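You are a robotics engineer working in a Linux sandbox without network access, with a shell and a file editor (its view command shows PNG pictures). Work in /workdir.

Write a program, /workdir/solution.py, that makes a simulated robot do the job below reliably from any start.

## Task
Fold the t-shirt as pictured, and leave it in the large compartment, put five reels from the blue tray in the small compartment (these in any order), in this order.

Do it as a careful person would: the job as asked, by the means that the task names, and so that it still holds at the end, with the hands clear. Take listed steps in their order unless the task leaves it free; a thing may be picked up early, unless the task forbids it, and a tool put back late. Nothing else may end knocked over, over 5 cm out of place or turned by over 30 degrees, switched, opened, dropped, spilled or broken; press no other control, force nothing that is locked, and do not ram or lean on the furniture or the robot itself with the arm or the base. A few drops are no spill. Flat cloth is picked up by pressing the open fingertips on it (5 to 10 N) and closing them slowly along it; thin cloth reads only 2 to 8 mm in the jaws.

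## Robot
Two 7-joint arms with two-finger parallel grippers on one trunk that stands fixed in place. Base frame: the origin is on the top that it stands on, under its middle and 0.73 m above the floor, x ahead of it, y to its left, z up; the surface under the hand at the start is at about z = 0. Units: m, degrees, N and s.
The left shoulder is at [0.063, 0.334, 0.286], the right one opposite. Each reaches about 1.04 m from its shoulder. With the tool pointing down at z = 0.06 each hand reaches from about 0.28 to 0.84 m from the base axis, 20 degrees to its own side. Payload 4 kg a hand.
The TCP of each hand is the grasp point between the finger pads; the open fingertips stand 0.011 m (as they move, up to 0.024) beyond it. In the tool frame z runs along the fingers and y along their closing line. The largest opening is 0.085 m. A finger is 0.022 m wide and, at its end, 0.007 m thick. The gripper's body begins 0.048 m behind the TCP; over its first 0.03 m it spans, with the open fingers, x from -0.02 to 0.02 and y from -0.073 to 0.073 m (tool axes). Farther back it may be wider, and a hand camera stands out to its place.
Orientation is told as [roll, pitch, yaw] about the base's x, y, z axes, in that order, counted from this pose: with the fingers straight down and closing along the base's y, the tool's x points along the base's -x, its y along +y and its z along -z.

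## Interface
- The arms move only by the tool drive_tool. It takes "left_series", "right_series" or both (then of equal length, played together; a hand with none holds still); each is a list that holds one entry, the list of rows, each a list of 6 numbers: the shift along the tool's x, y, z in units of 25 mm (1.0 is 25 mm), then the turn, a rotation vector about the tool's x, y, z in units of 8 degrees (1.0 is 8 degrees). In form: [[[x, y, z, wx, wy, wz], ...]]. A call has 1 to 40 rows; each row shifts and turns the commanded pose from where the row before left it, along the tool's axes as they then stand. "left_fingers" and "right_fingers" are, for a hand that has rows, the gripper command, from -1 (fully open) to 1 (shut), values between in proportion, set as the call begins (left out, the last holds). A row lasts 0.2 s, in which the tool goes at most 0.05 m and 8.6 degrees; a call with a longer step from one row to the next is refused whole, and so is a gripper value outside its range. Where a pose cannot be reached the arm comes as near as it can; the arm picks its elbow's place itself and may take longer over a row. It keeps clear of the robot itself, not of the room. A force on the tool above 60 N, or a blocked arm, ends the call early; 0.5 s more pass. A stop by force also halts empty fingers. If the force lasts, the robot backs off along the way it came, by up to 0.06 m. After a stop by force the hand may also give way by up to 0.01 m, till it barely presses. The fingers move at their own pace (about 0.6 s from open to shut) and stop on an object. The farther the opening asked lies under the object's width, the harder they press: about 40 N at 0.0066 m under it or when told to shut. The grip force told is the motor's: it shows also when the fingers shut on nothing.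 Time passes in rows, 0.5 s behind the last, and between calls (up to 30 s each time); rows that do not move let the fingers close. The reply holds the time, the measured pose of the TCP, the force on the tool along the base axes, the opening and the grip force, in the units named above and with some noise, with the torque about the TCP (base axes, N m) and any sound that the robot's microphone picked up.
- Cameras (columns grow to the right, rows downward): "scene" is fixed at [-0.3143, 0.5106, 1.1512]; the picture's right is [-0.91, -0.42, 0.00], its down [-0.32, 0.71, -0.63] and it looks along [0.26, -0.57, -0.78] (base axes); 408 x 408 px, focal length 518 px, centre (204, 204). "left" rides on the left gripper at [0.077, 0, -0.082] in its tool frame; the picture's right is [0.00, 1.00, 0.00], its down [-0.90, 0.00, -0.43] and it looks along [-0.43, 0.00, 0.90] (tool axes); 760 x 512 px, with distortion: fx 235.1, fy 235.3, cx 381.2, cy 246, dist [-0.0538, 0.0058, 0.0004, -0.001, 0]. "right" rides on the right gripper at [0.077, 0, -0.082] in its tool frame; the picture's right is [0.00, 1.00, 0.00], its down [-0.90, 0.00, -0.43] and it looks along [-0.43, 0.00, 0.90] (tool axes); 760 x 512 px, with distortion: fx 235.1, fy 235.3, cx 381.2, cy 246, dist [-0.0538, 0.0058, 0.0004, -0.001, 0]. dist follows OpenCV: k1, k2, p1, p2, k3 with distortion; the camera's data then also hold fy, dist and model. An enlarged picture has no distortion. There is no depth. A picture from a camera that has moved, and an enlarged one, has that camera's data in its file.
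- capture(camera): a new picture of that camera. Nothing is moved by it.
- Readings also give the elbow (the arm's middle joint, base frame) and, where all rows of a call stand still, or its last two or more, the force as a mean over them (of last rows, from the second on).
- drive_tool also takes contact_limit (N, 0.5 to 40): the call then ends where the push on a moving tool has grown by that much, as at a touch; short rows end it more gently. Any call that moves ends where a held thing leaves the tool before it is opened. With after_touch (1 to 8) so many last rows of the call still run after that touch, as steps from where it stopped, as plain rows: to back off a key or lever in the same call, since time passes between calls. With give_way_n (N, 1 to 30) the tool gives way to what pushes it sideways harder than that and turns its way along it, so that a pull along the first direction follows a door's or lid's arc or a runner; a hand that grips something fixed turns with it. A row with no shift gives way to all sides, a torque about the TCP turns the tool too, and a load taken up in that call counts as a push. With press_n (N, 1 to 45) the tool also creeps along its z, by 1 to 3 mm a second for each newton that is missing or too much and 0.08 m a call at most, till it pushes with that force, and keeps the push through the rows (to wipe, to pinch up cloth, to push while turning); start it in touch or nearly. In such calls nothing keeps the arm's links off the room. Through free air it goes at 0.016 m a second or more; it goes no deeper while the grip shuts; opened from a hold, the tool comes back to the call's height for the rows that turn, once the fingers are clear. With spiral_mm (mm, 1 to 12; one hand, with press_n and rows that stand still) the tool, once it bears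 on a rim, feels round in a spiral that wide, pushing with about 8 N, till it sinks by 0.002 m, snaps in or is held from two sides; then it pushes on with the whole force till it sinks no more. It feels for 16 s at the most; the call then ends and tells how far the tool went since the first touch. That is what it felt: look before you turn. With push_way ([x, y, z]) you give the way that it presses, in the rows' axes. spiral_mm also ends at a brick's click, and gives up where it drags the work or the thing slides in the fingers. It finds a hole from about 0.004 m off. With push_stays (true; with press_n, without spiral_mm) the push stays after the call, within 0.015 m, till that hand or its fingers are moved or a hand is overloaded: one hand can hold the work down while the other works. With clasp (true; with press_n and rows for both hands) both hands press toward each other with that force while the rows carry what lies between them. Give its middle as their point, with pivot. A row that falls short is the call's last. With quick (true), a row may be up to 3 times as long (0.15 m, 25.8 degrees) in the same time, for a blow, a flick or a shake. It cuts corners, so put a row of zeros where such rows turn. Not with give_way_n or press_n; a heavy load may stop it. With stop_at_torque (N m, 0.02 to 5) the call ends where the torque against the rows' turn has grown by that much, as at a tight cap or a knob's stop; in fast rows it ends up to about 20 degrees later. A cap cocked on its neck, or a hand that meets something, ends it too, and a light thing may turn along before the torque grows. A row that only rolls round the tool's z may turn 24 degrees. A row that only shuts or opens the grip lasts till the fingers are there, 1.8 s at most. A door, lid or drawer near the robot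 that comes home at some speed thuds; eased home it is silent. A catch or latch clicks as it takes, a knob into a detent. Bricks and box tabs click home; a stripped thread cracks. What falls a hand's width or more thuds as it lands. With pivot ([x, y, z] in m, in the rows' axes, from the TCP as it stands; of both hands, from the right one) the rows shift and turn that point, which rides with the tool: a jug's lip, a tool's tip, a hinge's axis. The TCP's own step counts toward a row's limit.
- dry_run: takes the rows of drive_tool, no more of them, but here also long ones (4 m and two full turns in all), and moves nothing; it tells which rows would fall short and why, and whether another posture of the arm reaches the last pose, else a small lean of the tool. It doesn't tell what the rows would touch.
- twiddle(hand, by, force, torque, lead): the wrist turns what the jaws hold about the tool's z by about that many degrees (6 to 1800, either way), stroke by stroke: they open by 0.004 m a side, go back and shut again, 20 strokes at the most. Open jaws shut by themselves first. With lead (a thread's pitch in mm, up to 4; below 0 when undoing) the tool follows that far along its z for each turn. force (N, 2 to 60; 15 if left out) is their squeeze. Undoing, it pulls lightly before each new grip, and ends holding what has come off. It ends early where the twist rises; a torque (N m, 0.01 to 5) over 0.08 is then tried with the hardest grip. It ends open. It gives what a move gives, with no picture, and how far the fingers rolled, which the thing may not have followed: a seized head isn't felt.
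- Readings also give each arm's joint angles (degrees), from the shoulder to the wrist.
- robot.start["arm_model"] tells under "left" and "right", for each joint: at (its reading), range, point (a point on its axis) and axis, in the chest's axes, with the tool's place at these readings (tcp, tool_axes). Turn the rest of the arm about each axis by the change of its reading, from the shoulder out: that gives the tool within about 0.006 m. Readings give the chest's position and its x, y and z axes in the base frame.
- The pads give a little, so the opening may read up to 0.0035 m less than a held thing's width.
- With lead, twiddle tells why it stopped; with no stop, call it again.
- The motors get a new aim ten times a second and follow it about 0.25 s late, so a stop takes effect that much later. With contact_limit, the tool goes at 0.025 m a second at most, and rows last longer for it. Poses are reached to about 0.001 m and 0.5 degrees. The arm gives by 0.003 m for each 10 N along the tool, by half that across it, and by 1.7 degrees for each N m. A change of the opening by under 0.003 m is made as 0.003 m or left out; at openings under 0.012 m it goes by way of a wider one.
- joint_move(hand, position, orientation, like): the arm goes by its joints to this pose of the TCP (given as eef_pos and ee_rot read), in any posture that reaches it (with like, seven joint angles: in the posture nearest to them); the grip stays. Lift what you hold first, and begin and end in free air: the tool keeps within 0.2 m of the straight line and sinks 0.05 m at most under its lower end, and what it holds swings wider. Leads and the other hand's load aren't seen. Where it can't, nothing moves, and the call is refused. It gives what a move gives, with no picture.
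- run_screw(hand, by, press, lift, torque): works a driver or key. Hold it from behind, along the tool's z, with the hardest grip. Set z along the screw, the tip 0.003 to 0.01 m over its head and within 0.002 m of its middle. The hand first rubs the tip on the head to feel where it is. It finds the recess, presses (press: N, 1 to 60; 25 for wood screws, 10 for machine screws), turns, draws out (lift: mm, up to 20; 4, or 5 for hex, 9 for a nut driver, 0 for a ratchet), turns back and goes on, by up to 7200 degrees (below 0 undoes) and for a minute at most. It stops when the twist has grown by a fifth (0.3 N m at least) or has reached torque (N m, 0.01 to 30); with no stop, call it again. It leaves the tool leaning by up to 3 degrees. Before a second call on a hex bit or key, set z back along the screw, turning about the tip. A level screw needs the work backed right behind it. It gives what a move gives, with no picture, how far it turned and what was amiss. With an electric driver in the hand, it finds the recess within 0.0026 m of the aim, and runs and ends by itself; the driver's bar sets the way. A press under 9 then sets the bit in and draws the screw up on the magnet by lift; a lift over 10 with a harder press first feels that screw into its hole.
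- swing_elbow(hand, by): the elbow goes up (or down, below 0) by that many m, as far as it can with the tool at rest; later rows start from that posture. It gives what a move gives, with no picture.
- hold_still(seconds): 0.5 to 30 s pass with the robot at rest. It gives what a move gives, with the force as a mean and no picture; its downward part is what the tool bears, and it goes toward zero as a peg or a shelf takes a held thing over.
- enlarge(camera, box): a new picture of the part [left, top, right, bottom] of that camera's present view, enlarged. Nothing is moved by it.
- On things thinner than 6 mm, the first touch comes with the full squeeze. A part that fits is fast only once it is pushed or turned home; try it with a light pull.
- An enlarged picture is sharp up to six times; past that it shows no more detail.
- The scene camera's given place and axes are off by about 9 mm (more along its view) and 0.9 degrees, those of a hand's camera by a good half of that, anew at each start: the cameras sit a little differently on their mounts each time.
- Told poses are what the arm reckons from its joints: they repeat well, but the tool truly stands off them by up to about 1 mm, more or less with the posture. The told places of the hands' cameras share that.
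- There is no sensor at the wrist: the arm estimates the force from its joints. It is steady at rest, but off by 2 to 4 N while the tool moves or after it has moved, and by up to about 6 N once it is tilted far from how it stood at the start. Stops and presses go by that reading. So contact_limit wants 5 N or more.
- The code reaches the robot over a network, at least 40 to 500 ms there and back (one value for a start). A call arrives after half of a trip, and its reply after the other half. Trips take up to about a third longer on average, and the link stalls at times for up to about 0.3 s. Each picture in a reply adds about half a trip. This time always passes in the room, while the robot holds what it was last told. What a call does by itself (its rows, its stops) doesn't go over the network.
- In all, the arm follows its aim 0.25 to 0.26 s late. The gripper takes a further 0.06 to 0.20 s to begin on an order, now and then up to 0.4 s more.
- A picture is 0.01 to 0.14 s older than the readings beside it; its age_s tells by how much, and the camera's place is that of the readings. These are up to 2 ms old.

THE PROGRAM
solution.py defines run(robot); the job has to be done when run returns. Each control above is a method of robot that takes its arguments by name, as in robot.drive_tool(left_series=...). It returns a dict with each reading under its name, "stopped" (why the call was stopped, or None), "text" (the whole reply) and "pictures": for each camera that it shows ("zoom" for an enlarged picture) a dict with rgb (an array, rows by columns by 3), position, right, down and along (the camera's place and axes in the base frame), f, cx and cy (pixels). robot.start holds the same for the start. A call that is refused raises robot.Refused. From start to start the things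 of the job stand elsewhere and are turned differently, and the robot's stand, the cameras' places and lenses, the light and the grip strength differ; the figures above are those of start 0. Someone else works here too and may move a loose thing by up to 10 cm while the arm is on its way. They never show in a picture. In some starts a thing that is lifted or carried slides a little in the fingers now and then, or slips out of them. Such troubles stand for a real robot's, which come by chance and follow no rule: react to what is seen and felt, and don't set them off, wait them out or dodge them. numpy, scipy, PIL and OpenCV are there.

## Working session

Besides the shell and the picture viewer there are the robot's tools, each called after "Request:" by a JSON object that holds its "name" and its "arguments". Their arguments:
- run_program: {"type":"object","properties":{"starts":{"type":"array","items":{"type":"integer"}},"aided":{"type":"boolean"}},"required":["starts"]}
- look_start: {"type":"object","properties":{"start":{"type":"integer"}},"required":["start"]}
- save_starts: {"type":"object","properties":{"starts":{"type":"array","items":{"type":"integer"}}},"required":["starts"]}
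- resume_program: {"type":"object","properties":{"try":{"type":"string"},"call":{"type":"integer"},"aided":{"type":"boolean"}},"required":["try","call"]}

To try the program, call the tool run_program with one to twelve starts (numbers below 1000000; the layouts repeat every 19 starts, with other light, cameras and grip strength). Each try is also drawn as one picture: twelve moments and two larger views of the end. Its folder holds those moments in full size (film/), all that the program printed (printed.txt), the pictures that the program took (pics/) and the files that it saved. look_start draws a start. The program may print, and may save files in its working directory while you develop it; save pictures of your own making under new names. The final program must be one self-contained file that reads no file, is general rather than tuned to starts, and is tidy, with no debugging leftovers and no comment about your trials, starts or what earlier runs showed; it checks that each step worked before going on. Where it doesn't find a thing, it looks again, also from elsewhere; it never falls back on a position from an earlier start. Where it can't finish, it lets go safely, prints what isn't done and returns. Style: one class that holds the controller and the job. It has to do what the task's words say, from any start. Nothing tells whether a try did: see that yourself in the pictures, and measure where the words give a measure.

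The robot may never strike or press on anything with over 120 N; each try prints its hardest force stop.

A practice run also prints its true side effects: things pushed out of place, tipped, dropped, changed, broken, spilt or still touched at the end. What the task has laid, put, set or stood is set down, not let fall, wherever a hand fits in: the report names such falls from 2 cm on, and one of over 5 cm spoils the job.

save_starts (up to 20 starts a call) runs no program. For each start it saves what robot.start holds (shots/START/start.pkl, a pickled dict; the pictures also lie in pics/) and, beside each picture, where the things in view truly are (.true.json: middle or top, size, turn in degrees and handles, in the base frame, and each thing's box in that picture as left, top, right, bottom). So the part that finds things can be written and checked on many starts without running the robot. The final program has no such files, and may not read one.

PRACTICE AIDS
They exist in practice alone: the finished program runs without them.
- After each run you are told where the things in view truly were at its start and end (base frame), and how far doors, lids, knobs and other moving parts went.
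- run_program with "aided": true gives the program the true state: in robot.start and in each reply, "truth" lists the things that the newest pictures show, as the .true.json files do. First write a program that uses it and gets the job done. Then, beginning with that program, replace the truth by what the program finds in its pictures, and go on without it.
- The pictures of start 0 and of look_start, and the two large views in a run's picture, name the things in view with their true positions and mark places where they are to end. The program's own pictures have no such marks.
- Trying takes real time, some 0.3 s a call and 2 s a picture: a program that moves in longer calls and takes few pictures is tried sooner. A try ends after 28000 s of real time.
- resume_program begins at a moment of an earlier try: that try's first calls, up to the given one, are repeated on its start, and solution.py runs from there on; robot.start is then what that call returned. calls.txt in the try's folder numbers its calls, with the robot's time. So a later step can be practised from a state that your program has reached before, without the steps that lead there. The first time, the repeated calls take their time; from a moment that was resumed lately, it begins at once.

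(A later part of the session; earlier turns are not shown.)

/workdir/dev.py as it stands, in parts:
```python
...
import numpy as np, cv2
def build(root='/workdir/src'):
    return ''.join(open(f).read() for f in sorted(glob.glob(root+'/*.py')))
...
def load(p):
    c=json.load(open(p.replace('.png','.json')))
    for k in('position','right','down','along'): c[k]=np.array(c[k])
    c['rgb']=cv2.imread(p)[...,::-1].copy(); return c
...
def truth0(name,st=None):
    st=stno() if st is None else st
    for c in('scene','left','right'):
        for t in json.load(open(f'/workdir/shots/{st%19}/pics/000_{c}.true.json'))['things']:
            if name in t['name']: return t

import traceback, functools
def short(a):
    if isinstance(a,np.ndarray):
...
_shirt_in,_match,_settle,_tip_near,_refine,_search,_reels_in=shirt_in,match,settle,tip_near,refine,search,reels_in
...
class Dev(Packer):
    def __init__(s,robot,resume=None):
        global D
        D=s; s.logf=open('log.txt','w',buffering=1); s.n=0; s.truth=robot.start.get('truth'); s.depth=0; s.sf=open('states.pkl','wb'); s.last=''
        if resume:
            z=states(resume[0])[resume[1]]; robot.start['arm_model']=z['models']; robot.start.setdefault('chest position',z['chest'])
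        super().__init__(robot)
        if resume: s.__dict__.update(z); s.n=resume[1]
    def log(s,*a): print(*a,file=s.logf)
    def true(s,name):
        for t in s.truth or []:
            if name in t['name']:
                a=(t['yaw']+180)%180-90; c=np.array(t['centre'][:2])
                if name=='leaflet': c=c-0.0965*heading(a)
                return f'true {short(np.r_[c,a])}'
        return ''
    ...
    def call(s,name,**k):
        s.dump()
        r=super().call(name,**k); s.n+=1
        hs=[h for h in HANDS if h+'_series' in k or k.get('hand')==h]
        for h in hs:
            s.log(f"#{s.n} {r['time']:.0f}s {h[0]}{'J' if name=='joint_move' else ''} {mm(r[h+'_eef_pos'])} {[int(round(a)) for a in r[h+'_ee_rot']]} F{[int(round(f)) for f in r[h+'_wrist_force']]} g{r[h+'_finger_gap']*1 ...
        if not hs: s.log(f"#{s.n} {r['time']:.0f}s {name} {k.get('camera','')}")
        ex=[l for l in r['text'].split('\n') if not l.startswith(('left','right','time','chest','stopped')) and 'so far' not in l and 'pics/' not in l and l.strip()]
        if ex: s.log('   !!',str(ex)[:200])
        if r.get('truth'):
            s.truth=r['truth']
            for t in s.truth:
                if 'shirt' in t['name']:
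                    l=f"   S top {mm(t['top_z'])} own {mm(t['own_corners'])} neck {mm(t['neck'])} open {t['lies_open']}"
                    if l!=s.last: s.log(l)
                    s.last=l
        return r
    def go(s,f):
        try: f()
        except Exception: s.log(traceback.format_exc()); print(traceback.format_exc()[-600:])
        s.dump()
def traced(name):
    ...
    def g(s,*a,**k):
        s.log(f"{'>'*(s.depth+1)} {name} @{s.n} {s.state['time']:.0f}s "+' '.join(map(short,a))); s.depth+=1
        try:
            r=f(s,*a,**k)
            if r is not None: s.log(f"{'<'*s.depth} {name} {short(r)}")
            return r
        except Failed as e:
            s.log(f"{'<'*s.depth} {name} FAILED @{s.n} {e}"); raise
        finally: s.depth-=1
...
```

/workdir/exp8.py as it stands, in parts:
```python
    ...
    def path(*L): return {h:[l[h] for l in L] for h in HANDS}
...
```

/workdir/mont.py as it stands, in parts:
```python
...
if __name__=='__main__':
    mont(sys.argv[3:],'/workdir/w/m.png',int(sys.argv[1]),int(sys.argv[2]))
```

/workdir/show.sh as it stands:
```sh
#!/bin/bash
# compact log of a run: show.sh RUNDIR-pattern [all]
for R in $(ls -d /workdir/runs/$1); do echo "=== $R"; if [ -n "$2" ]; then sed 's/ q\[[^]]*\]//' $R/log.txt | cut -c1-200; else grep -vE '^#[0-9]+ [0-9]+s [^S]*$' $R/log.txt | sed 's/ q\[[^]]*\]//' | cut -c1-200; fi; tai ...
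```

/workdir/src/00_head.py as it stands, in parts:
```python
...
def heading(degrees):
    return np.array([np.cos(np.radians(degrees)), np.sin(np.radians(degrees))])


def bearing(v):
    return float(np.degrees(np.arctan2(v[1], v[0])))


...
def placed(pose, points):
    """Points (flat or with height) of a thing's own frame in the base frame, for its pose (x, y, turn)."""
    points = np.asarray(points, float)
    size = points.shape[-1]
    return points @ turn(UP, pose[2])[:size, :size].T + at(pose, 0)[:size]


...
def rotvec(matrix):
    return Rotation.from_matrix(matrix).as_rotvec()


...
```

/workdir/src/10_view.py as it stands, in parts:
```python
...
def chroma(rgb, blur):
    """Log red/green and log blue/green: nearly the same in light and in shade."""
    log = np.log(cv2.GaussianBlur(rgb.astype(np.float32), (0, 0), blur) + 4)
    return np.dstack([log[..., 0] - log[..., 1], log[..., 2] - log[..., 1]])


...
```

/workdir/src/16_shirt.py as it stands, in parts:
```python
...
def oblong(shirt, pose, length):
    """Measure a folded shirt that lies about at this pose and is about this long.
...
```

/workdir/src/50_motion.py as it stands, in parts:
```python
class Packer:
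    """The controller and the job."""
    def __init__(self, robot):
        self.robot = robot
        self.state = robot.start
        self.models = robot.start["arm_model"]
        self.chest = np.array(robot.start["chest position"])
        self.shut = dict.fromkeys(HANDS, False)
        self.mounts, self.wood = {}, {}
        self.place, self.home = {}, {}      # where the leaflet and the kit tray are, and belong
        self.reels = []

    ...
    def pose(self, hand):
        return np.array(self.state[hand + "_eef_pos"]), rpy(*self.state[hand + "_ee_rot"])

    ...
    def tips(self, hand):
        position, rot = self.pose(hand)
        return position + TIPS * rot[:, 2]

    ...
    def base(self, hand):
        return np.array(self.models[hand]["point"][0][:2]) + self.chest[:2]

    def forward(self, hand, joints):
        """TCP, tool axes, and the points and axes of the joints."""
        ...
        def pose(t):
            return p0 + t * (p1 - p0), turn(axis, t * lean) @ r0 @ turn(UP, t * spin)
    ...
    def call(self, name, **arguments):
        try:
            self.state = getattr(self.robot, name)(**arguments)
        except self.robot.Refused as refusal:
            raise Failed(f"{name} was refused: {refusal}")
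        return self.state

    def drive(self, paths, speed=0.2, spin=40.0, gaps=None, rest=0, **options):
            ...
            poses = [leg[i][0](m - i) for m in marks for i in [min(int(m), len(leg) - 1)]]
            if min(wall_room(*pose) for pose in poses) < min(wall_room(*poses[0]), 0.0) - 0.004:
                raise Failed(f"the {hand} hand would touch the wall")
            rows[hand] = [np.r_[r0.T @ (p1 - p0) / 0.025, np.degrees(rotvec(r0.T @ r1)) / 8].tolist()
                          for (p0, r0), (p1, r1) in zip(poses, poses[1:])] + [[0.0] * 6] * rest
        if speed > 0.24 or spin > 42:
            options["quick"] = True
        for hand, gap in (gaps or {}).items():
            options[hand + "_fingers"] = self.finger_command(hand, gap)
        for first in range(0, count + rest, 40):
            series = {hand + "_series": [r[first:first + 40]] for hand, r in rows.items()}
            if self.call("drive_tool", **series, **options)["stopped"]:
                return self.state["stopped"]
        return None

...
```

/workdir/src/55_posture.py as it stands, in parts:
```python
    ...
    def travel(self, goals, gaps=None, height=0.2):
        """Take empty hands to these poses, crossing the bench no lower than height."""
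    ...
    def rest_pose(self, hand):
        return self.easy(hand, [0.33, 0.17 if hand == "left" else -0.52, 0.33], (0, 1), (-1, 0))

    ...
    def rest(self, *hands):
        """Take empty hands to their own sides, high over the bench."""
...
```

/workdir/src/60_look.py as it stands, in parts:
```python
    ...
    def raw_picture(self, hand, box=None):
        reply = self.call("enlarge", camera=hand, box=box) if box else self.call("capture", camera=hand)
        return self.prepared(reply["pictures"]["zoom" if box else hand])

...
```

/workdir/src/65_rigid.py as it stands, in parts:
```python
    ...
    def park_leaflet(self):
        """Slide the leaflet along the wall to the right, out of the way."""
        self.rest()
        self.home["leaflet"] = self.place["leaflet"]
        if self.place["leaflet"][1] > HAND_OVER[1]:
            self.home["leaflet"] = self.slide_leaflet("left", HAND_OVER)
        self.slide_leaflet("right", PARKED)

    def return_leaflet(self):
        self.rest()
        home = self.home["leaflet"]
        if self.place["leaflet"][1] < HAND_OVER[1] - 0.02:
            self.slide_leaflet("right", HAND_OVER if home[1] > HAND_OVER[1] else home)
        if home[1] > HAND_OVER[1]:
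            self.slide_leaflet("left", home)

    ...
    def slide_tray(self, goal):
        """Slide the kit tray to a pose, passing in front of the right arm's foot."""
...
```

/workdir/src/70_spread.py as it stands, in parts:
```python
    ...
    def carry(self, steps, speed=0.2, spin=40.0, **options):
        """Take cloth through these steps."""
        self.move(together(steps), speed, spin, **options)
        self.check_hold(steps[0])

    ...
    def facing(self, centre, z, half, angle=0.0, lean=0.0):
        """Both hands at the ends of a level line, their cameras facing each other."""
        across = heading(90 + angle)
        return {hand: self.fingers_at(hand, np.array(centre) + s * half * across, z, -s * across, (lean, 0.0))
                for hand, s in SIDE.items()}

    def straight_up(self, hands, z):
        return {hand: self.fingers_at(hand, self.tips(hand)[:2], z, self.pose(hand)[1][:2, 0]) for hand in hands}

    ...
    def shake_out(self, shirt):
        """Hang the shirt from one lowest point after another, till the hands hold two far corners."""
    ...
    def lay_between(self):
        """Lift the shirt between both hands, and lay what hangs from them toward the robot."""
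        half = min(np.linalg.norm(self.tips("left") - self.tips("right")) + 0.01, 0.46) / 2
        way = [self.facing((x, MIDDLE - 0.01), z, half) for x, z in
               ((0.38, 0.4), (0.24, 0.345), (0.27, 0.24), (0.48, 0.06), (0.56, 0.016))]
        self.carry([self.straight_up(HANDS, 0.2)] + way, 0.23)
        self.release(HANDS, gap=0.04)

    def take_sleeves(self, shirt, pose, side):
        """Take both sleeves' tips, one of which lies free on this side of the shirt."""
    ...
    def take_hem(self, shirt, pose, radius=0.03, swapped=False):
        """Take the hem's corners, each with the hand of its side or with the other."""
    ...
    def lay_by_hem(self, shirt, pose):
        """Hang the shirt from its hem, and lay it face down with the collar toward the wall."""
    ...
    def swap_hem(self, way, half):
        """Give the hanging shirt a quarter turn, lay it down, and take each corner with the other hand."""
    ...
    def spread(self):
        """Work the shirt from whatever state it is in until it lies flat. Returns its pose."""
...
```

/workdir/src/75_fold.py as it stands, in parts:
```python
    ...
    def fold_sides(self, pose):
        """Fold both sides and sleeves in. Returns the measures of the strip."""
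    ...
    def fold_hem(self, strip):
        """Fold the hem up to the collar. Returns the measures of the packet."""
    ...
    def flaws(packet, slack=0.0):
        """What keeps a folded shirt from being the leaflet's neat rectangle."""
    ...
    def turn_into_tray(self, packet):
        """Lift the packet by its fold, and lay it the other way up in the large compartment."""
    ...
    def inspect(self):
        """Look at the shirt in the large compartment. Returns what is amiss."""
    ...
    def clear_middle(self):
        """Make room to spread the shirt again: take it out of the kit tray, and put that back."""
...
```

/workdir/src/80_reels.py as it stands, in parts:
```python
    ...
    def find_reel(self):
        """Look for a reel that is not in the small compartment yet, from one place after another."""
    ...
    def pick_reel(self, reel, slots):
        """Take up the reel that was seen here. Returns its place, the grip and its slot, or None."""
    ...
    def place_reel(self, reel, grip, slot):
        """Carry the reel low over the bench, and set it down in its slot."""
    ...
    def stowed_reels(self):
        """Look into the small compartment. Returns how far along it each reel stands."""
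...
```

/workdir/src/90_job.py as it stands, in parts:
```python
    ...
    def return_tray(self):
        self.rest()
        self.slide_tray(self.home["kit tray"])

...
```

```bash
cd /workdir && python3 - <<'E'
import re
p='src/50_motion.py'; s=open(p).read()
s=s.replace("self.state = getattr(self.robot, name)(**arguments)","self.state = {**self.state, **getattr(self.robot, name)(**arguments)}")
open(p,'w').write(s)
E
cat > fake.py <<'E'
"""kinematic stand-in for the robot: finds Python errors and poses out of reach"""
import os; os.chdir('/workdir/w')
import sys; sys.path.insert(0,'/workdir')
import dev
from dev import *
class Fake:
    class Refused(Exception): pass
    def __init__(s,st=0):
        z=pickle.load(open(f'/workdir/shots/{st}/start.pkl','rb')); s.start=z; s.z={k:v for k,v in z.items() if k not in('pictures','arm_model')}; s.P=Packer(s); s.z['text']=''; s.z['stopped']=None
        s.pose={h:s.P.pose(h) for h in HANDS}; s.held=0.003; s.blank=dict(z['pictures']['left']); s.notes=[]
    def ik(s,h,pos,rot):
        q=np.array(s.z[h+'_joint angles'],float); low,high=np.transpose(s.P.models[h]['range'])
        for _ in range(8):
            tcp,axes,points,hinges=s.P.forward(h,q); e=np.r_[pos-tcp,0.3*rotvec(rot@axes.T)]
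            if np.linalg.norm(e)<0.0005: break
            J=np.vstack([np.cross(hinges,tcp-points).T,0.3*hinges.T]); I=J.T@np.linalg.inv(J@J.T+3e-4*np.eye(6))
            q=np.clip(q+np.clip(np.degrees(I@e+(np.eye(7)-I@J)@(np.eye(7)[2]*np.radians(-0.05*q[2]))),-25,25),low,high)
        s.z[h+'_joint angles']=q.tolist(); return np.linalg.norm(e)
    def put(s,h,p,r):
        s.pose[h]=(p,r); s.z[h+'_eef_pos']=p.tolist(); s.z[h+'_ee_rot']=Rotation.from_matrix(r@DOWN).as_euler('xyz',degrees=True).tolist()
    def drive_tool(s,**k):
        worst={}; n=0; near=9
        series={h:k[h+'_series'][0] for h in HANDS if h+'_series' in k}
        n=len(list(series.values())[0]); assert 1<=n<=40 and all(len(v)==n for v in series.values())
        for i in range(n):
            for h,rows in series.items():
                row=np.array(rows[i]); p,r=s.pose[h]; lim=3 if k.get('quick') else 1
                if np.linalg.norm(row[:3])*0.025>0.05*lim+1e-6 or np.linalg.norm(row[3:])*8>8.6*lim: raise s.Refused('long row')
                p=p+r@row[:3]*0.025; r=r@Rotation.from_rotvec(row[3:]*8,degrees=True).as_matrix(); s.put(h,p,r)
                worst[h]=max(worst.get(h,0),s.ik(h,p,r))
            pts={h:np.array([s.pose[h][0]+s.pose[h][1]@c for c in([0,0,-0.06],[0.077,0,-0.082],[0,0,-0.15],[0,0,-0.23],[0,0,-0.31])]) for h in HANDS}
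            near=min(near,np.linalg.norm(pts['left'][:,None]-pts['right'],axis=2).min())
        for h in series:
            if h+'_fingers' in k:
                g=(1-k[h+'_fingers'])/2*OPEN; s.z[h+'_finger_gap']=max(g,s.held)
        s.z['time']+=0.2*n+0.7
        s.z['text']='\n'.join([f'SHORT {h} {w:.3f}' for h,w in worst.items() if w>0.005]+([f'NEAR {near:.3f}'] if near<0.1 else []))
        return dict(s.z)
    def joint_move(s,hand,position,orientation,like):
        s.z[hand+'_joint angles']=like; r=rpy(*orientation)
        for _ in range(3): s.ik(hand,np.array(position),r)
        s.put(hand,np.array(position),r); s.z['time']+=3; return dict(s.z)
    def hold_still(s,seconds): return dict(s.z)
    def capture(s,camera): return dict(pictures={camera:s.blank},text='')
    def enlarge(s,camera,box): return dict(pictures={'zoom':s.blank},text='')
def make(st=0):
    f=Fake(st); s=Dev(f); s.mounts={h:np.zeros(6) for h in HANDS}; s.wood={h:np.zeros(2) for h in HANDS}
    for n,key in(('leaflet','leaflet'),('kit tray','kit tray')):
        t=truth0(n,st); a=(t['yaw']+180)%180-90; c=np.array(t['centre'][:2])-(0.0965*heading(a) if n=='leaflet' else 0); s.place[key]=np.r_[c,a]
    dev.refine=lambda thing,cams,pose:pose
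    s.travel({h:s.rest_pose(h) for h in HANDS},dict.fromkeys(HANDS,OPEN),0.35)
    return f,s
def drawn(poly,pose,pale=None):
    """a shirt seen as this polygon"""
    view=SimpleNamespace(res=0.001,corner=np.array([WALL,0.42])); x,y=np.meshgrid(np.arange(WALL,0,-0.001),np.arange(0.42,-0.75,-0.001),indexing='ij')
    rgb=np.full(x.shape+(3,),(200,160,100),np.uint8); cv2.fillPoly(rgb,[((view.corner-placed(pose,poly))[:,::-1]*1000).round().astype(np.int32)],(220,130,170))
    view.rgb=rgb; view.xy=np.dstack([x,y]); view.seen=np.ones(x.shape,bool); view.light=rgb.mean(-1).astype(np.float32); view.tint=chroma(rgb,1.2)-chroma(rgb,1.2)[0,0]
    old=dev.top_view; dev.top_view=lambda *a:view
    try: return dev._shirt_in(None)
    finally: dev.top_view=old
def script(*shirts):
    q=list(shirts); dev.shirt_in=lambda *a:q.pop(0) if len(q)>1 else q[0]
def report(s,tag=''):
    L=open('log.txt').read().split('\n'); out=[]
    for i,l in enumerate(L):
        if 'SHORT' in l or 'NEAR' in l or 'FAILED' in l or 'Error' in l or 'File "built"' in l:
            out.append(([m for m in L[:i] if m.startswith('>')] or [''])[-1][:40]+' | '+L[i-1][:70]+' | '+l[:150])
    print(tag,f"{s.state['time']:.0f}s",*out[:12],sep='\n  ' if out else ' ')
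E
cat > t_fake1.py <<'E'
from fake import *
for st in range(19):
    f,s=make(st)
    reels=[np.array(t['centre'][:2]) for t in json.load(open(f'/workdir/shots/{st}/pics/000_scene.true.json'))['things'] if t['name']=='reel']
    def g():
        s.park_leaflet(); s.slide_tray(np.array([0.305,-0.37,0.0])); s.rest(); s.slide_tray(np.array([0.37,MIDDLE-0.005,0.0])); s.rest()
        f.held=0.032; slots=list(np.linspace(-0.085,0.085,5))
        for r in sorted(reels,key=lambda reel: np.linalg.norm(reel - s.base("left"))):
            dev.reels_in=lambda *a:[r]; s.find_reel() if len(slots)==5 else None
            p=s.pick_reel(r,slots); s.place_reel(*p); slots.remove(p[2])
        s.stowed_reels(); f.held=0.003
        s.return_tray(); s.return_leaflet(); s.rest()
    s.go(g); report(s,st)
E
time python3 t_fake1.py 2>&1 | cut -c1-260 | head -90
```

```text
0
  195s
  >> slide_leaflet @12 19s right [0.448,-0 | #13 22s r [470,-219,127] [67,57,153] F[0,0,0] g50.0 q[42,70,0,67,42,10 |    !! ['SHORT right 0.013']
  >> slide_leaflet @121 160s right [0.448, | #131 175s r [430,-219,247] [67,57,153] F[0,0,0] g50.0 q[42,55,-5,76,43 |    !! ['SHORT right 0.005']
1
  195s
  >> slide_leaflet @13 23s right [0.448,-0 | #14 26s r [470,-219,127] [67,57,153] F[0,0,0] g50.0 q[42,70,0,67,42,11 |    !! ['SHORT right 0.027']
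2
  190s
  >> slide_leaflet @12 19s right [0.448,-0 | #13 22s r [470,-219,127] [67,57,153] F[0,0,0] g50.0 q[42,70,0,67,42,11 |    !! ['SHORT right 0.021']
  >> slide_leaflet @121 155s right [0.448, | #131 171s r [430,-219,247] [67,57,153] F[0,0,0] g50.0 q[42,55,-5,76,43 |    !! ['SHORT right 0.005']
3
  199s
  >> slide_leaflet @13 22s right [0.448,-0 | #14 25s r [470,-219,127] [67,57,153] F[0,0,0] g50.0 q[42,70,0,67,42,11 |    !! ['SHORT right 0.028']
  >> slide_leaflet @122 164s right [0.448, | #132 179s r [430,-219,247] [67,57,153] F[0,0,0] g50.0 q[42,55,-5,76,43 |    !! ['SHORT right 0.005']
4
  178s
  >> slide_leaflet @12 19s right [0.448,-0 | #13 22s r [470,-219,127] [67,57,153] F[0,0,0] g50.0 q[42,70,0,67,42,11 |    !! ['SHORT right 0.015']
5
  195s
  >> slide_leaflet @12 18s right [0.448,-0 | #13 22s r [470,-219,127] [67,57,153] F[0,0,0] g50.0 q[43,70,1,67,41,10 |    !! ['SHORT right 0.010']
  >> slide_leaflet @121 160s right [0.448, | #131 175s r [430,-219,247] [67,57,153] F[0,0,0] g50.0 q[42,55,-5,76,43 |    !! ['SHORT right 0.005']
6
  189s
  >> slide_leaflet @12 18s right [0.448,-0 | #13 21s r [470,-219,127] [67,57,153] F[0,0,0] g50.0 q[43,70,1,67,41,10 |    !! ['SHORT right 0.011']
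  >> slide_leaflet @121 155s right [0.448, | #131 170s r [430,-219,247] [67,57,153] F[0,0,0] g50.0 q[42,55,-5,76,43 |    !! ['SHORT right 0.005']
7
  195s
  >> slide_leaflet @13 23s right [0.448,-0 | #14 26s r [470,-219,127] [67,57,153] F[0,0,0] g50.0 q[42,70,0,67,42,11 |    !! ['SHORT right 0.028']
8
  196s
  >> slide_leaflet @12 20s right [0.448,-0 | #13 23s r [470,-219,127] [67,57,153] F[0,0,0] g50.0 q[42,70,0,67,42,11 |    !! ['SHORT right 0.018']
  >> slide_leaflet @121 159s right [0.448, | #131 175s r [430,-219,247] [67,57,153] F[0,0,0] g50.0 q[42,55,-5,76,43 |    !! ['SHORT right 0.005']
  >> slide_leaflet @132 177s left [0.356,- | #142 193s l [269,149,247] [67,57,165] F[0,0,0] g50.0 q[-26,35,9,145,-6 |    !! ['SHORT left 0.036']
  >> slide_leaflet @132 177s left [0.356,- | #143 196s l [330,170,330] [0,0,0] F[0,0,0] g50.0 q[9,1,-21,100,0,77,14 |    !! ['SHORT left 0.018']
Traceback (most recent call last):
  File "/workdir/t_fake1.py", line 3, in <module>
    f,s=make(st)
        ~~~~^^^^
  File "/workdir/fake.py", line 49, in make
    t=truth0(n,st); a=(t['yaw']+180)%180-90; c=np.array(t['centre'][:2])-(0.0965*heading(a) if n=='leaflet' else 0); s.place[key]=np.r_[c,a]
                       ~^^^^^^^
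TypeError: 'NoneType' object is not subscriptable
real	0m16.801s
user	0m15.689s
sys	0m1.479s
```

```bash
cd /workdir && python3 - <<'E'
s=open('dev.py').read()
s=s.replace("""            if name in t['name']: return t
""","""            if name in t['name']: return t
    if name=='kit tray':
        t=dict(truth0('large comp',st)); t['centre']=list(np.array(t['top'][:2])-LARGE*heading(t['yaw']+90)); return t
""")
open('dev.py','w').write(s)
E
time python3 t_fake1.py 2>&1 | grep -v "slide_leaflet.*SHORT right" | cut -c1-260 | grep -v '^  [0-9]*s$' | tr '\n' '~' | sed 's/~  /\n  /g; s/~/ /g' | head -60
```

```text
0 1 2 3 4 5 6 7 8
  >> slide_leaflet @132 177s left [0.356,- | #142 193s l [269,149,247] [67,57,165] F[0,0,0] g50.0 q[-26,35,9,145,-6 |    !! ['SHORT left 0.036']
  >> slide_leaflet @132 177s left [0.356,- | #143 196s l [330,170,330] [0,0,0] F[0,0,0] g50.0 q[9,1,-21,100,0,77,14 |    !! ['SHORT left 0.018'] 9 10 11 Traceback (most recent call last):
  File "/workdir/t_fake1.py", line 3, in <module>
    f,s=make(st)
            ^^^^
  File "/workdir/fake.py", line 49, in make
    t=truth0(n,st); a=(t['yaw']+180)%180-90; c=np.array(t['centre'][:2])-(0.0965*heading(a) if n=='leaflet' else 0); s.place[key]=np.r_[c,a]
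  File "/workdir/dev.py", line 32, in truth0
    t=dict(truth0('large comp',st)); t['centre']=list(np.array(t['top'][:2])-LARGE*heading(t['yaw']+90)); return t TypeError: 'NoneType' object is not iterable real	0m22.194s
user	0m20.962s
sys	0m1.744s
```

Request:
{"name": "run_program", "arguments": {"starts": [0,9], "aided": true}}

```text
start 0: the program ran to its end; ended at 314 s after 180 calls; force stops 0; side effects: none; picture: runs/019_start0/film.png
truly, at the start (base frame, m): pink t-shirt middle [0.192, -0.151, 0.032], its own corners (two of the hem, then the upper outer ends) [[0.113, -0.155, 0.001], [0.185, -0.146, 0.001], [0.241, -0.249, 0.001], [0.137, -0.074, 0.001]], the middle of its top edge [0.276, -0.173, 0.005], 21% lying open; reel middle [0.089, 0.185, 0.015], turned 173.0 degrees; small compartment top [0.011, -0.583, 0.004], turned -92.0 degrees; reel middle [0.053, 0.12, 0.015], turned 148.0 degrees; reel middle [0.159, 0.183, 0.015], turned -137.0 degrees; reel middle [0.192, 0.116, 0.015], turned -112.0 degrees; reel middle [0.122, 0.118, 0.015], turned -162.0 degrees; folding leaflet middle [0.509, -0.284, 0.133], turned -86.0 degrees; kit tray middle [0.148, -0.587, 0.011], turned -92.0 degrees
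truly, at the end (base frame, m): large compartment top [0.186, -0.586, 0.004], turned -92.0 degrees; pink t-shirt middle [0.491, 0.225, 0.018], its own corners (two of the hem, then the upper outer ends) [[0.389, 0.051, 0.002], [0.484, 0.126, 0.002], [0.492, 0.239, 0.049], [0.519, 0.137, 0.001]], the middle of its top edge [0.545, 0.377, 0.002], 30% lying open; reel middle [0.013, -0.495, 0.015], turned 145.0 degrees; small compartment top [0.01, -0.58, 0.004], turned -92.0 degrees; reel middle [0.01, -0.536, 0.015], turned -148.0 degrees; reel middle [0.009, -0.581, 0.015], turned -100.0 degrees; reel middle [0.008, -0.623, 0.015], turned -164.0 degrees; reel middle [0.01, -0.663, 0.015], turned -114.0 degrees; kit tray middle [0.147, -0.584, 0.011], turned -92.0 degrees; folding leaflet middle [0.51, -0.285, 0.133], turned -86.0 degrees; blue tray middle [0.123, 0.151, 0.005], turned -92.0 degrees

start 9: the program ran to its end; ended at 296 s after 178 calls; force stops 0; side effects: none; picture: runs/019_start9/film.png
truly, at the start (base frame, m): large compartment top [0.22, -0.566, 0.004], turned -77.0 degrees; pink t-shirt middle [0.186, -0.169, 0.032], its own corners (two of the hem, then the upper outer ends) [[0.265, -0.164, 0.001], [0.193, -0.174, 0.001], [0.137, -0.071, 0.001], [0.241, -0.246, 0.001]], the middle of its top edge [0.102, -0.147, 0.005], 20% lying open; reel middle [0.2, 0.21, 0.015], turned 167.0 degrees; reel middle [0.293, 0.13, 0.015], turned -118.0 degrees; reel middle [0.225, 0.14, 0.015], turned -168.0 degrees; reel middle [0.156, 0.15, 0.015], turned 142.0 degrees; reel middle [0.268, 0.2, 0.015], turned -143.0 degrees; folding leaflet middle [0.521, -0.196, 0.133], turned -97.0 degrees; blue tray middle [0.229,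 0.173, 0.005], turned -98.0 degrees
truly, at the end (base frame, m): large compartment top [0.221, -0.564, 0.004], turned -78.0 degrees; pink t-shirt middle [0.488, 0.148, 0.014], its own corners (two of the hem, then the upper outer ends) [[0.511, 0.107, 0.034], [0.48, 0.028, 0.008], [0.491, -0.04, 0.007], [0.544, 0.322, 0.003]], the middle of its top edge [0.44, 0.12, 0.03], 35% lying open; reel middle [0.029, -0.519, 0.015], turned 156.0 degrees; reel middle [0.039, -0.559, 0.015], turned 154.0 degrees; reel middle [0.048, -0.601, 0.015], turned -131.0 degrees; reel middle [0.056, -0.644, 0.015], turned -156.0 degrees; reel middle [0.069, -0.682, 0.015], turned -107.0 degrees; blue tray middle [0.229, 0.173, 0.005], turned -98.0 degrees; kit tray middle [0.182, -0.572, 0.011], turned -78.0 degrees
```

```bash
cd /workdir && ./show.sh 019_start0 | cut -c1-150 | head -120
```

```text
=== /workdir/runs/019_start0
> survey @0 0s 
   S top 111 own [[113,-155,1],[185,-146,1],[241,-249,1],[137,-74,1]] neck [276,-173,5] open 0.21
   !! ['taken']
   !! ['taken']
   !! ['taken']
   !! ['taken']
   !! ['taken']
   !! ['taken']
   !! ['taken']
   !! ['taken']
   !! ['taken']
   !! ['taken']
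   !! ['taken']
   !! ['taken']
   reels [[191,116],[158,183],[122,118],[89,185],[52,120]] true [[89,185],[53,120],[159,183],[192,116],[122,118]]
   search leaflet ([0.410,-0.300,6.000],0.890)
   refine leaflet [0.410,-0.300,6.000] -> [0.413,-0.292,3.722] true [0.413,-0.291,4.000]
   search kit tray ([0.155,-0.585,0.000],0.769)
   refine kit tray [0.155,-0.585,0.000] -> [0.150,-0.585,-1.702] true [0.148,-0.587,-2.000]
> park_leaflet @18 19s 
>> slide_leaflet @21 40s left [0.448,-0.540,0.000]
   !! ['taken']
   refine leaflet [0.413,-0.292,3.722] -> [0.410,-0.291,3.532] true [0.413,-0.291,4.000]
   !! ['taken']
   refine leaflet [0.448,-0.539,0.193] -> [0.446,-0.538,-0.042] true [0.450,-0.538,0.000]
<< slide_leaflet [0.410,-0.291,3.532]
>> slide_leaflet @32 60s right [0.448,-0.970,0.000]
   !! ['taken']
   refine leaflet [0.446,-0.538,-0.042] -> [0.447,-0.537,-0.050] true [0.450,-0.538,0.000]
   !! ['taken']
   refine leaflet [0.448,-0.970,0.105] -> None true [0.450,-0.972,0.000]
   !! ['taken']
   refine leaflet [0.448,-0.970,0.105] -> [0.447,-0.970,0.084] true [0.450,-0.972,0.000]
<< slide_leaflet [0.447,-0.537,-0.050]
   !! ['1.42 times; it has an f, cx and cy of its own']
   shirt s047.jpg mid[190,-155] area 0.029 print 0.00
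> first_hold @47 84s shirt
>> pinch @47 84s {left:([0.274,-0.180,0.024],<(3, 3)>)} 0.040 0.180
   S top 107 own [[113,-155,1],[185,-146,1],[241,-249,1],[137,-74,1]] neck [276,-173,5] open 0.21
   S top 95 own [[113,-155,1],[186,-147,1],[243,-249,1],[137,-74,1]] neck [277,-178,3] open 0.21
   S top 92 own [[113,-156,2],[190,-152,1],[248,-250,1],[137,-74,1]] neck [271,-178,2] open 0.21
< first_hold left
> draw_out @50 90s left
   S top 559 own [[417,-231,121],[476,-194,272],[440,-299,518],[515,-225,261]] neck [488,-203,515] open 0.11
   S top 58 own [[389,51,2],[484,126,2],[472,256,54],[519,137,1]] neck [526,346,27] open 0.28
   S top 62 own [[389,51,2],[484,126,2],[492,249,56],[519,137,1]] neck [543,349,19] open 0.29
   S top 56 own [[389,51,2],[484,126,2],[492,239,49],[519,137,1]] neck [545,377,2] open 0.3
   !! ['1.42 times; it has an f, cx and cy of its own']
   shirt s057.jpg mid[495,226] area 0.046 print 0.07
> slide_tray @58 109s [0.305,-0.370,0.000]
   !! ['taken']
   refine kit tray [0.150,-0.585,-1.702] -> [0.150,-0.587,-1.670] true [0.148,-0.587,-2.000]
   !! ['taken']
   refine kit tray [0.305,-0.370,0.000] -> [0.305,-0.371,0.039] true [0.303,-0.371,0.000]
> slide_tray @69 129s [0.370,-0.155,0.000]
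   !! ['taken']
   refine kit tray [0.305,-0.371,0.039] -> [0.306,-0.371,-0.091] true [0.303,-0.371,0.000]
   !! ['taken']
   refine kit tray [0.370,-0.155,0.000] -> [0.369,-0.156,-0.181] true [0.367,-0.156,0.000]
> stow_reels @79 145s 
>> pack_reels @79 145s 
>>> find_reel @80 149s 
   !! ['taken']
   reels [[192,116],[159,183],[123,118],[89,185],[53,120]] true [[89,185],[53,120],[159,183],[192,116],[122,118]]
<<< find_reel ([0.192,0.116],[0.159,0.183],[0.123,0.118],[0.089,0.185],[0.053,0.120])
>>> pick_reel @82 151s [0.089,0.185] (-0.085,-0.043,0.000,0.042,0.085)
   !! ['taken']
   reels [[193,117],[159,184],[122,119],[89,186],[52,121]] true [[89,185],[53,120],[159,183],[192,116],[122,118]]
<<< pick_reel ([0.089,0.186],([0.091,0.181,0.033],<(3, 3)>),0.085)
>>> place_reel @87 159s [0.089,0.186] ([0.091,0.181,0.033],<(3, 3)>) 0.085
   !! ['taken']
   refine kit tray [0.369,-0.156,-0.181] -> [0.367,-0.154,0.130] true [0.367,-0.156,0.000]
#92 166s l [230,-73,40] [0,-21,90] F[0,-1,3] g32.3 STOP stopped in row 1 (left hand): the force on the tool changed by as much
>>> pick_reel @94 169s [0.159,0.183] (-0.085,-0.043,0.000,0.042)
   !! ['taken']
   reels [[192,117],[159,184],[122,119],[52,121]] true [[231,-70],[53,120],[159,183],[192,116],[122,118]]
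<<< pick_reel ([0.159,0.184],([0.158,0.180,0.032],<(3, 3)>),0.042)
>>> place_reel @99 177s [0.159,0.184] ([0.158,0.180,0.032],<(3, 3)>) 0.042
   !! ['taken']
   refine kit tray [0.367,-0.154,0.130] -> [0.366,-0.153,-0.051] true [0.367,-0.156,0.000]
>>> pick_reel @106 186s [0.053,0.120] (-0.085,-0.043,0.000)
   !! ['taken']
   reels [[124,118],[55,120]] true [[231,-70],[229,-111],[53,120],[192,116],[122,118]]
<<< pick_reel ([0.055,0.120],([0.060,0.119,0.033],<(3, 3)>),0.000)
>>> place_reel @111 193s [0.055,0.120] ([0.060,0.119,0.033],<(3, 3)>) 0.000
   !! ['taken']
   refine kit tray [0.366,-0.153,-0.051] -> [0.367,-0.154,0.428] true [0.367,-0.156,0.000]
>>> pick_reel @118 203s [0.123,0.118] (-0.085,-0.043)
   !! ['taken']
   reels [[192,118],[122,120]] true [[231,-70],[229,-111],[229,-156],[192,116],[122,118]]
<<< pick_reel ([0.122,0.120],([0.121,0.118,0.032],<(3, 3)>),-0.043)
>>> place_reel @123 209s [0.122,0.120] ([0.121,0.118,0.032],<(3, 3)>) -0.043
   !! ['taken']
   refine kit tray [0.367,-0.154,0.428] -> [0.367,-0.154,0.171] true [0.367,-0.156,0.000]
>>> pick_reel @130 218s [0.192,0.116] (-0.085)
   !! ['taken']
   reels [[191,117]] true [[231,-70],[229,-111],[229,-156],[230,-199],[192,116]]
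<<< pick_reel ([0.191,0.117],([0.191,0.117,0.032],<(3, 3)>),-0.085)
>>> place_reel @135 226s [0.191,0.117] ([0.191,0.117,0.032],<(3, 3)>) -0.085
   !! ['taken']
   refine kit tray [0.367,-0.154,0.171] -> [0.369,-0.153,-0.060] true [0.367,-0.156,0.000]
>>> stowed_reels @142 235s 
   !! ['taken']
   refine kit tray [0.369,-0.153,-0.060] -> [0.368,-0.156,0.113] true [0.368,-0.155,0.000]
   reels [[234,-239],[232,-70],[230,-157],[230,-200],[229,-112]] true [[232,-70],[229,-111],[230,-157],[230,-199],[233,-238]]
<<< stowed_reels (-0.083,0.086,-0.001,-0.044,0.044)
<< pack_reels 5
> return_tray @144 238s 
>> slide_tray @146 245s [0.150,-0.587,-1.670]
   !! ['taken']
   refine kit tray [0.368,-0.156,0.113] -> [0.370,-0.155,0.013] true [0.368,-0.155,0.000]
   !! ['taken']
   refine kit tray [0.150,-0.587,-1.670] -> [0.149,-0.585,-1.652] true [0.147,-0.584,-2.000]
> return_leaflet @156 263s 
>> slide_leaflet @157 268s right [0.448,-0.540,0.000]
   !! ['taken']
   refine leaflet [0.447,-0.970,0.084] -> [0.446,-0.972,0.184] true [0.450,-0.972,0.000]
   !! ['taken']
   refine leaflet [0.450,-0.541,0.009] -> [0.449,-0.541,0.035] true [0.452,-0.541,0.000]
```

View /workdir/runs/019_start0/film.png

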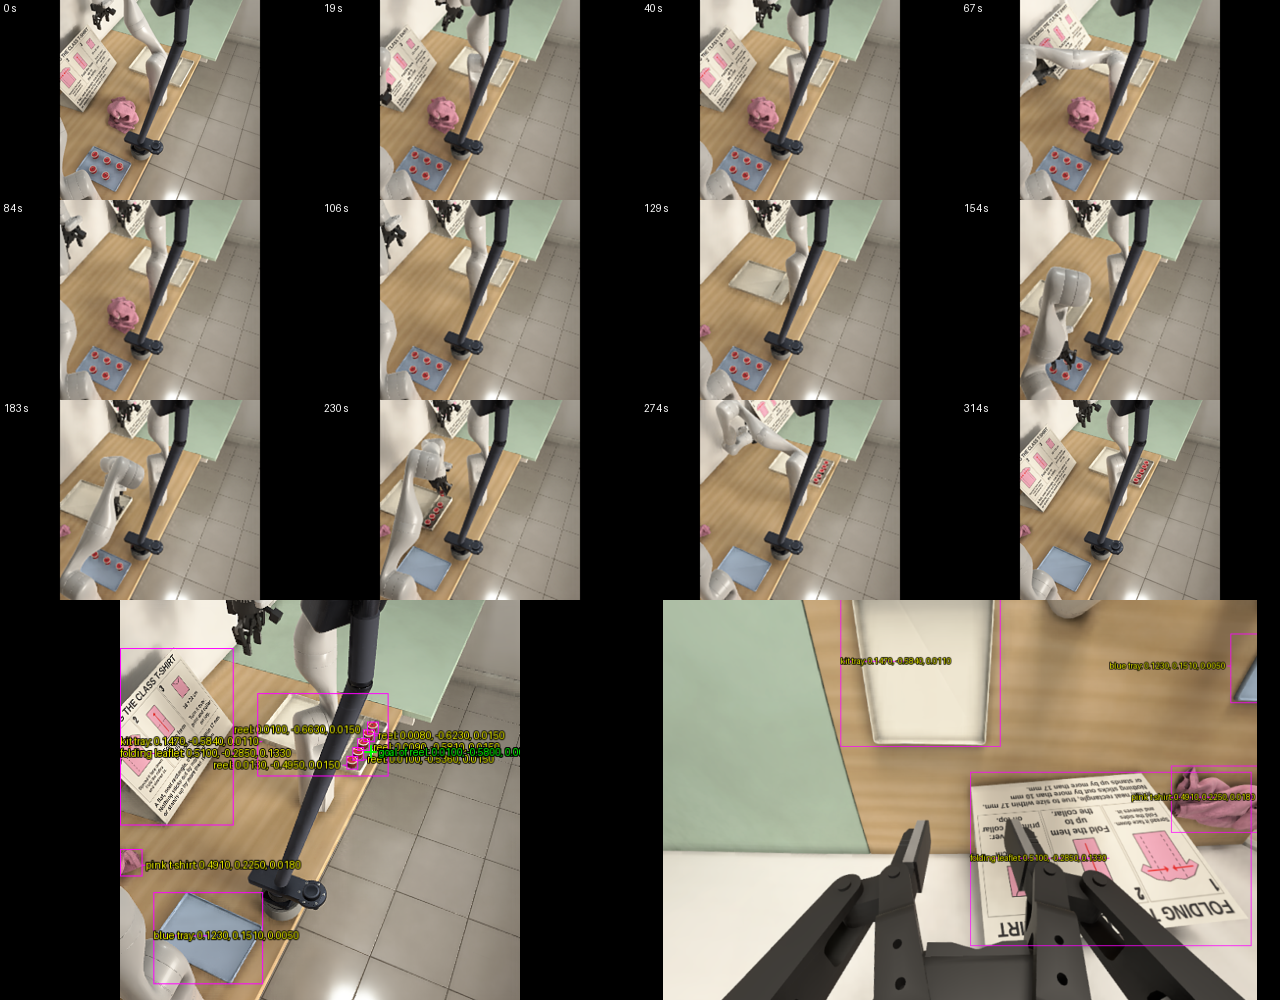

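```bash
cd /workdir && python3 - <<'E'
s=open('dev.py').read()
s=s.replace("""and 'pics/' not in l and l.strip()]""","""and 'pics/' not in l and l.strip() and l!='taken' and 'of its own' not in l]""")
s=s.replace("""    if name=='kit tray':
        t=dict(truth0('large comp',st)); t['centre']=list(np.array(t['top'][:2])-LARGE*heading(t['yaw']+90)); return t
""","""    if name=='kit tray':
        t,d=(truth0('large comp',st),LARGE) if truth0('large comp',st) else (truth0('small comp',st),SMALL)
        t=dict(t or dict(top=[0.22,-0.57],yaw=-90)); t['centre']=list(np.array(t['top'][:2])-d*heading(t['yaw']+90)); return t
""")
open('dev.py','w').write(s)
E
cat > t_fake2.py <<'E'
from fake import *
rect=lambda l,w:[(0,w/2),(l,w/2),(l,-w/2),(0,-w/2)]
P=np.array([0.178,MIDDLE,0.0])
def case(tag,g,*shirts):
    f,s=make(0); s.home=dict(s.place); script(*shirts); s.go(lambda:g(s)); report(s,tag)
heap=drawn([(0.1*np.cos(a),0.11*np.sin(a)) for a in np.arange(0,6.28,0.5)],(0.19,-0.16,0))
ropeL=drawn(rect(0.4,0.1),(0.49,-0.07,90)); ropeR=drawn(rect(0.46,0.1),(0.49,-0.51,90))
case('shake',lambda s:s.shake_out(heap),ropeL,ropeR)
ropeL2=drawn(rect(0.47,0.1),(0.49,-0.14,90))
case('shake1',lambda s:s.shake_out(heap),ropeL2)
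f1=drawn(WHOLE,(0.2,-0.15,8))
case('hem',lambda s:s.lay_by_hem(f1,np.array([0.2,-0.15,8])),f1)
f2=drawn(WHOLE,(0.6,-0.15,170))
case('sleeves',lambda s:(s.take_sleeves(f2,np.array([0.6,-0.15,170]),1),s.lay_between()),f2)
def sw(s):
    s.take_hem(f1,np.array([0.2,-0.15,8])); s.swap_hem([s.straight_up(HANDS,0.13),s.facing((0.41,MIDDLE),0.465,0.146)],0.146); s.log('> after')
    span = s.tips("left") - s.tips("right"); angle=(bearing(span)-90+180)%360-180; print('angle',angle)
    s.carry([s.straight_up(HANDS,0.13)]+[s.facing((0.41, MIDDLE + 0.0005 * a), 0.465, 0.146, a) for a in np.linspace(angle,0,3)])
case('swap',sw,drawn(WHOLE,(0.405,-0.025,-90)))
flat=drawn(WHOLE,P)
a=drawn(LEFT_HALF+[(0.42,-0.09),(0.36,-0.09),(0.32,-0.135),(0.27,-0.09),(0,-0.09)][0:0]+[(0.42,-0.09),(0,-0.09)],P)
b=drawn([(0,0.09),(0.27,0.09),(0.32,0.135),(0.36,0.09),(0.43,0.09),(0.43,-0.09),(0,-0.09)],P)
strip=drawn(rect(0.43,0.18),P); pk=drawn(rect(0.215,0.18),(0.39,MIDDLE,0))
case('sides',lambda s:s.fold_sides(P),drawn(LEFT_HALF+[(0.42,-0.09),(0.36,-0.09),(0.32,-0.135),(0.27,-0.09),(0,-0.09)],P),a,b,strip)
def fh(s):
    p=s.fold_hem(oblong(strip,P,0.425)); print(s.flaws(p)); s.turn_into_tray(p); s.rest(); s.slide_tray(np.array([0.37, MIDDLE - 0.005, 0.0])); script(drawn(rect(0.215,0.18),(0.3,MIDDLE,0))); print(s.inspect()); s.log('> clear'); s.clear_middle()
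case('fold hem',fh,strip,pk)
case('spread',lambda s:print(s.spread()),flat)
E
time python3 t_fake2.py 2>&1 | cut -c1-250
```

```text
shake
  48s
  >> draw_out @14 28s right | #17 36s l [380,-150,400] [0,5,0] F[0,0,0] g85.0 q[51,47,-14,16,7,117,1 |    !! ['SHORT left 0.013']
shake1 31s
hem 19s
sleeves 16s
angle 90.0
swap
  37s
  > swap_hem @4 9s ({left:([0.192,-0.005,0 | #9 24s l [380,-150,400] [0,5,0] F[0,0,0] g85.0 q[53,47,-5,16,0,117,122 |    !! ['SHORT left 0.013']
  >>> pinch @11 26s {left:([0.262,-0.035,0 | #12 29s r [548,-35,54] [0,0,0] F[0,0,0] g32.0 q[55,57,48,79,-44,63,-17 |    !! ['SHORT right 0.039']
  >>> pinch @11 26s {left:([0.262,-0.035,0 | #13 31s r [548,-35,25] [0,0,0] F[0,0,0] g32.0 q[54,59,46,80,-46,60,-17 |    !! ['SHORT right 0.024']
  >>> pinch @11 26s {left:([0.262,-0.035,0 | #14 32s r [548,-35,25] [0,0,0] F[0,0,0] g3.0 q[54,59,46,80,-46,60,-175 |    !! ['SHORT right 0.022']
  > after | #15 37s r [410,-296,489] [0,0,-90] F[0,0,0] g3.0 q[40,43,124,44,-48,11 |    !! ['SHORT right 0.347']
sides
  54s
  >>> pinch @9 13s {right:([0.491,-0.276,0 | #17 27s l [380,-150,400] [0,5,0] F[0,0,0] g85.0 q[52,47,-7,16,1,117,12 |    !! ['SHORT left 0.013']
  >>> pinch @27 40s {left:([0.492,-0.024,0 | #35 54s l [380,-150,400] [0,5,0] F[0,0,0] g85.0 q[51,48,-15,16,8,117,1 |    !! ['SHORT left 0.014']
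                                                    ~^^^
  File "/workdir/t_fake2.py", line 26, in fh
    p=s.fold_hem(oblong(strip,P,0.425)); print(s.flaws(p)); s.turn_into_tray(p); s.rest(); s.slide_tray(np.array([0.37, MIDDLE - 0.005, 0.0])); script(drawn(rect(0.215,0.18),(0.3,MIDDLE,0))); print(s.inspect()); s.log('> clear'); s.clear_middle()
  File "/workdir/dev.py", line 152, in g
    r=f(s,*a,**k)
  File "built", line 1234, in fold_hem
  File "built", line 956, in release
  File "built", line 646, in move
  File "built", line 631, in drive
dev.Failed: the left hand would touch the wall

fold hem
  14s
  >> pinch @1 2s {left:([0.184,-0.075,0.02 | #2 6s r [184,-209,53] [0,20,90] F[0,0,0] g34.0 q[56,29,-6,140,24,30,-1 |    !! ['SHORT right 0.006']
  >> pinch @1 2s {left:([0.184,-0.075,0.02 | #8 14s r [574,-209,45] [0,20,90] F[0,0,0] g20.0 q[25,51,3,80,18,57,-12 | < fold_hem FAILED @8 the left hand would touch the wall
  >> pinch @1 2s {left:([0.184,-0.075,0.02 |     r=f(s,*a,**k) |   File "built", line 1234, in fold_hem
  >> pinch @1 2s {left:([0.184,-0.075,0.02 |   File "built", line 1234, in fold_hem |   File "built", line 956, in release
  >> pinch @1 2s {left:([0.184,-0.075,0.02 |   File "built", line 956, in release |   File "built", line 646, in move
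  >> pinch @1 2s {left:([0.184,-0.075,0.02 |   File "built", line 646, in move |   File "built", line 631, in drive
[ 0.17815454 -0.149997   -0.00176615]
spread
  4s
  > spread @1 2s  | #2 4s l [380,-150,400] [0,5,0] F[0,0,0] g85.0 q[53,47,-2,16,-2,117,123 |    !! ['SHORT left 0.013']
real	0m9.003s
user	0m8.360s
sys	0m0.663s
```

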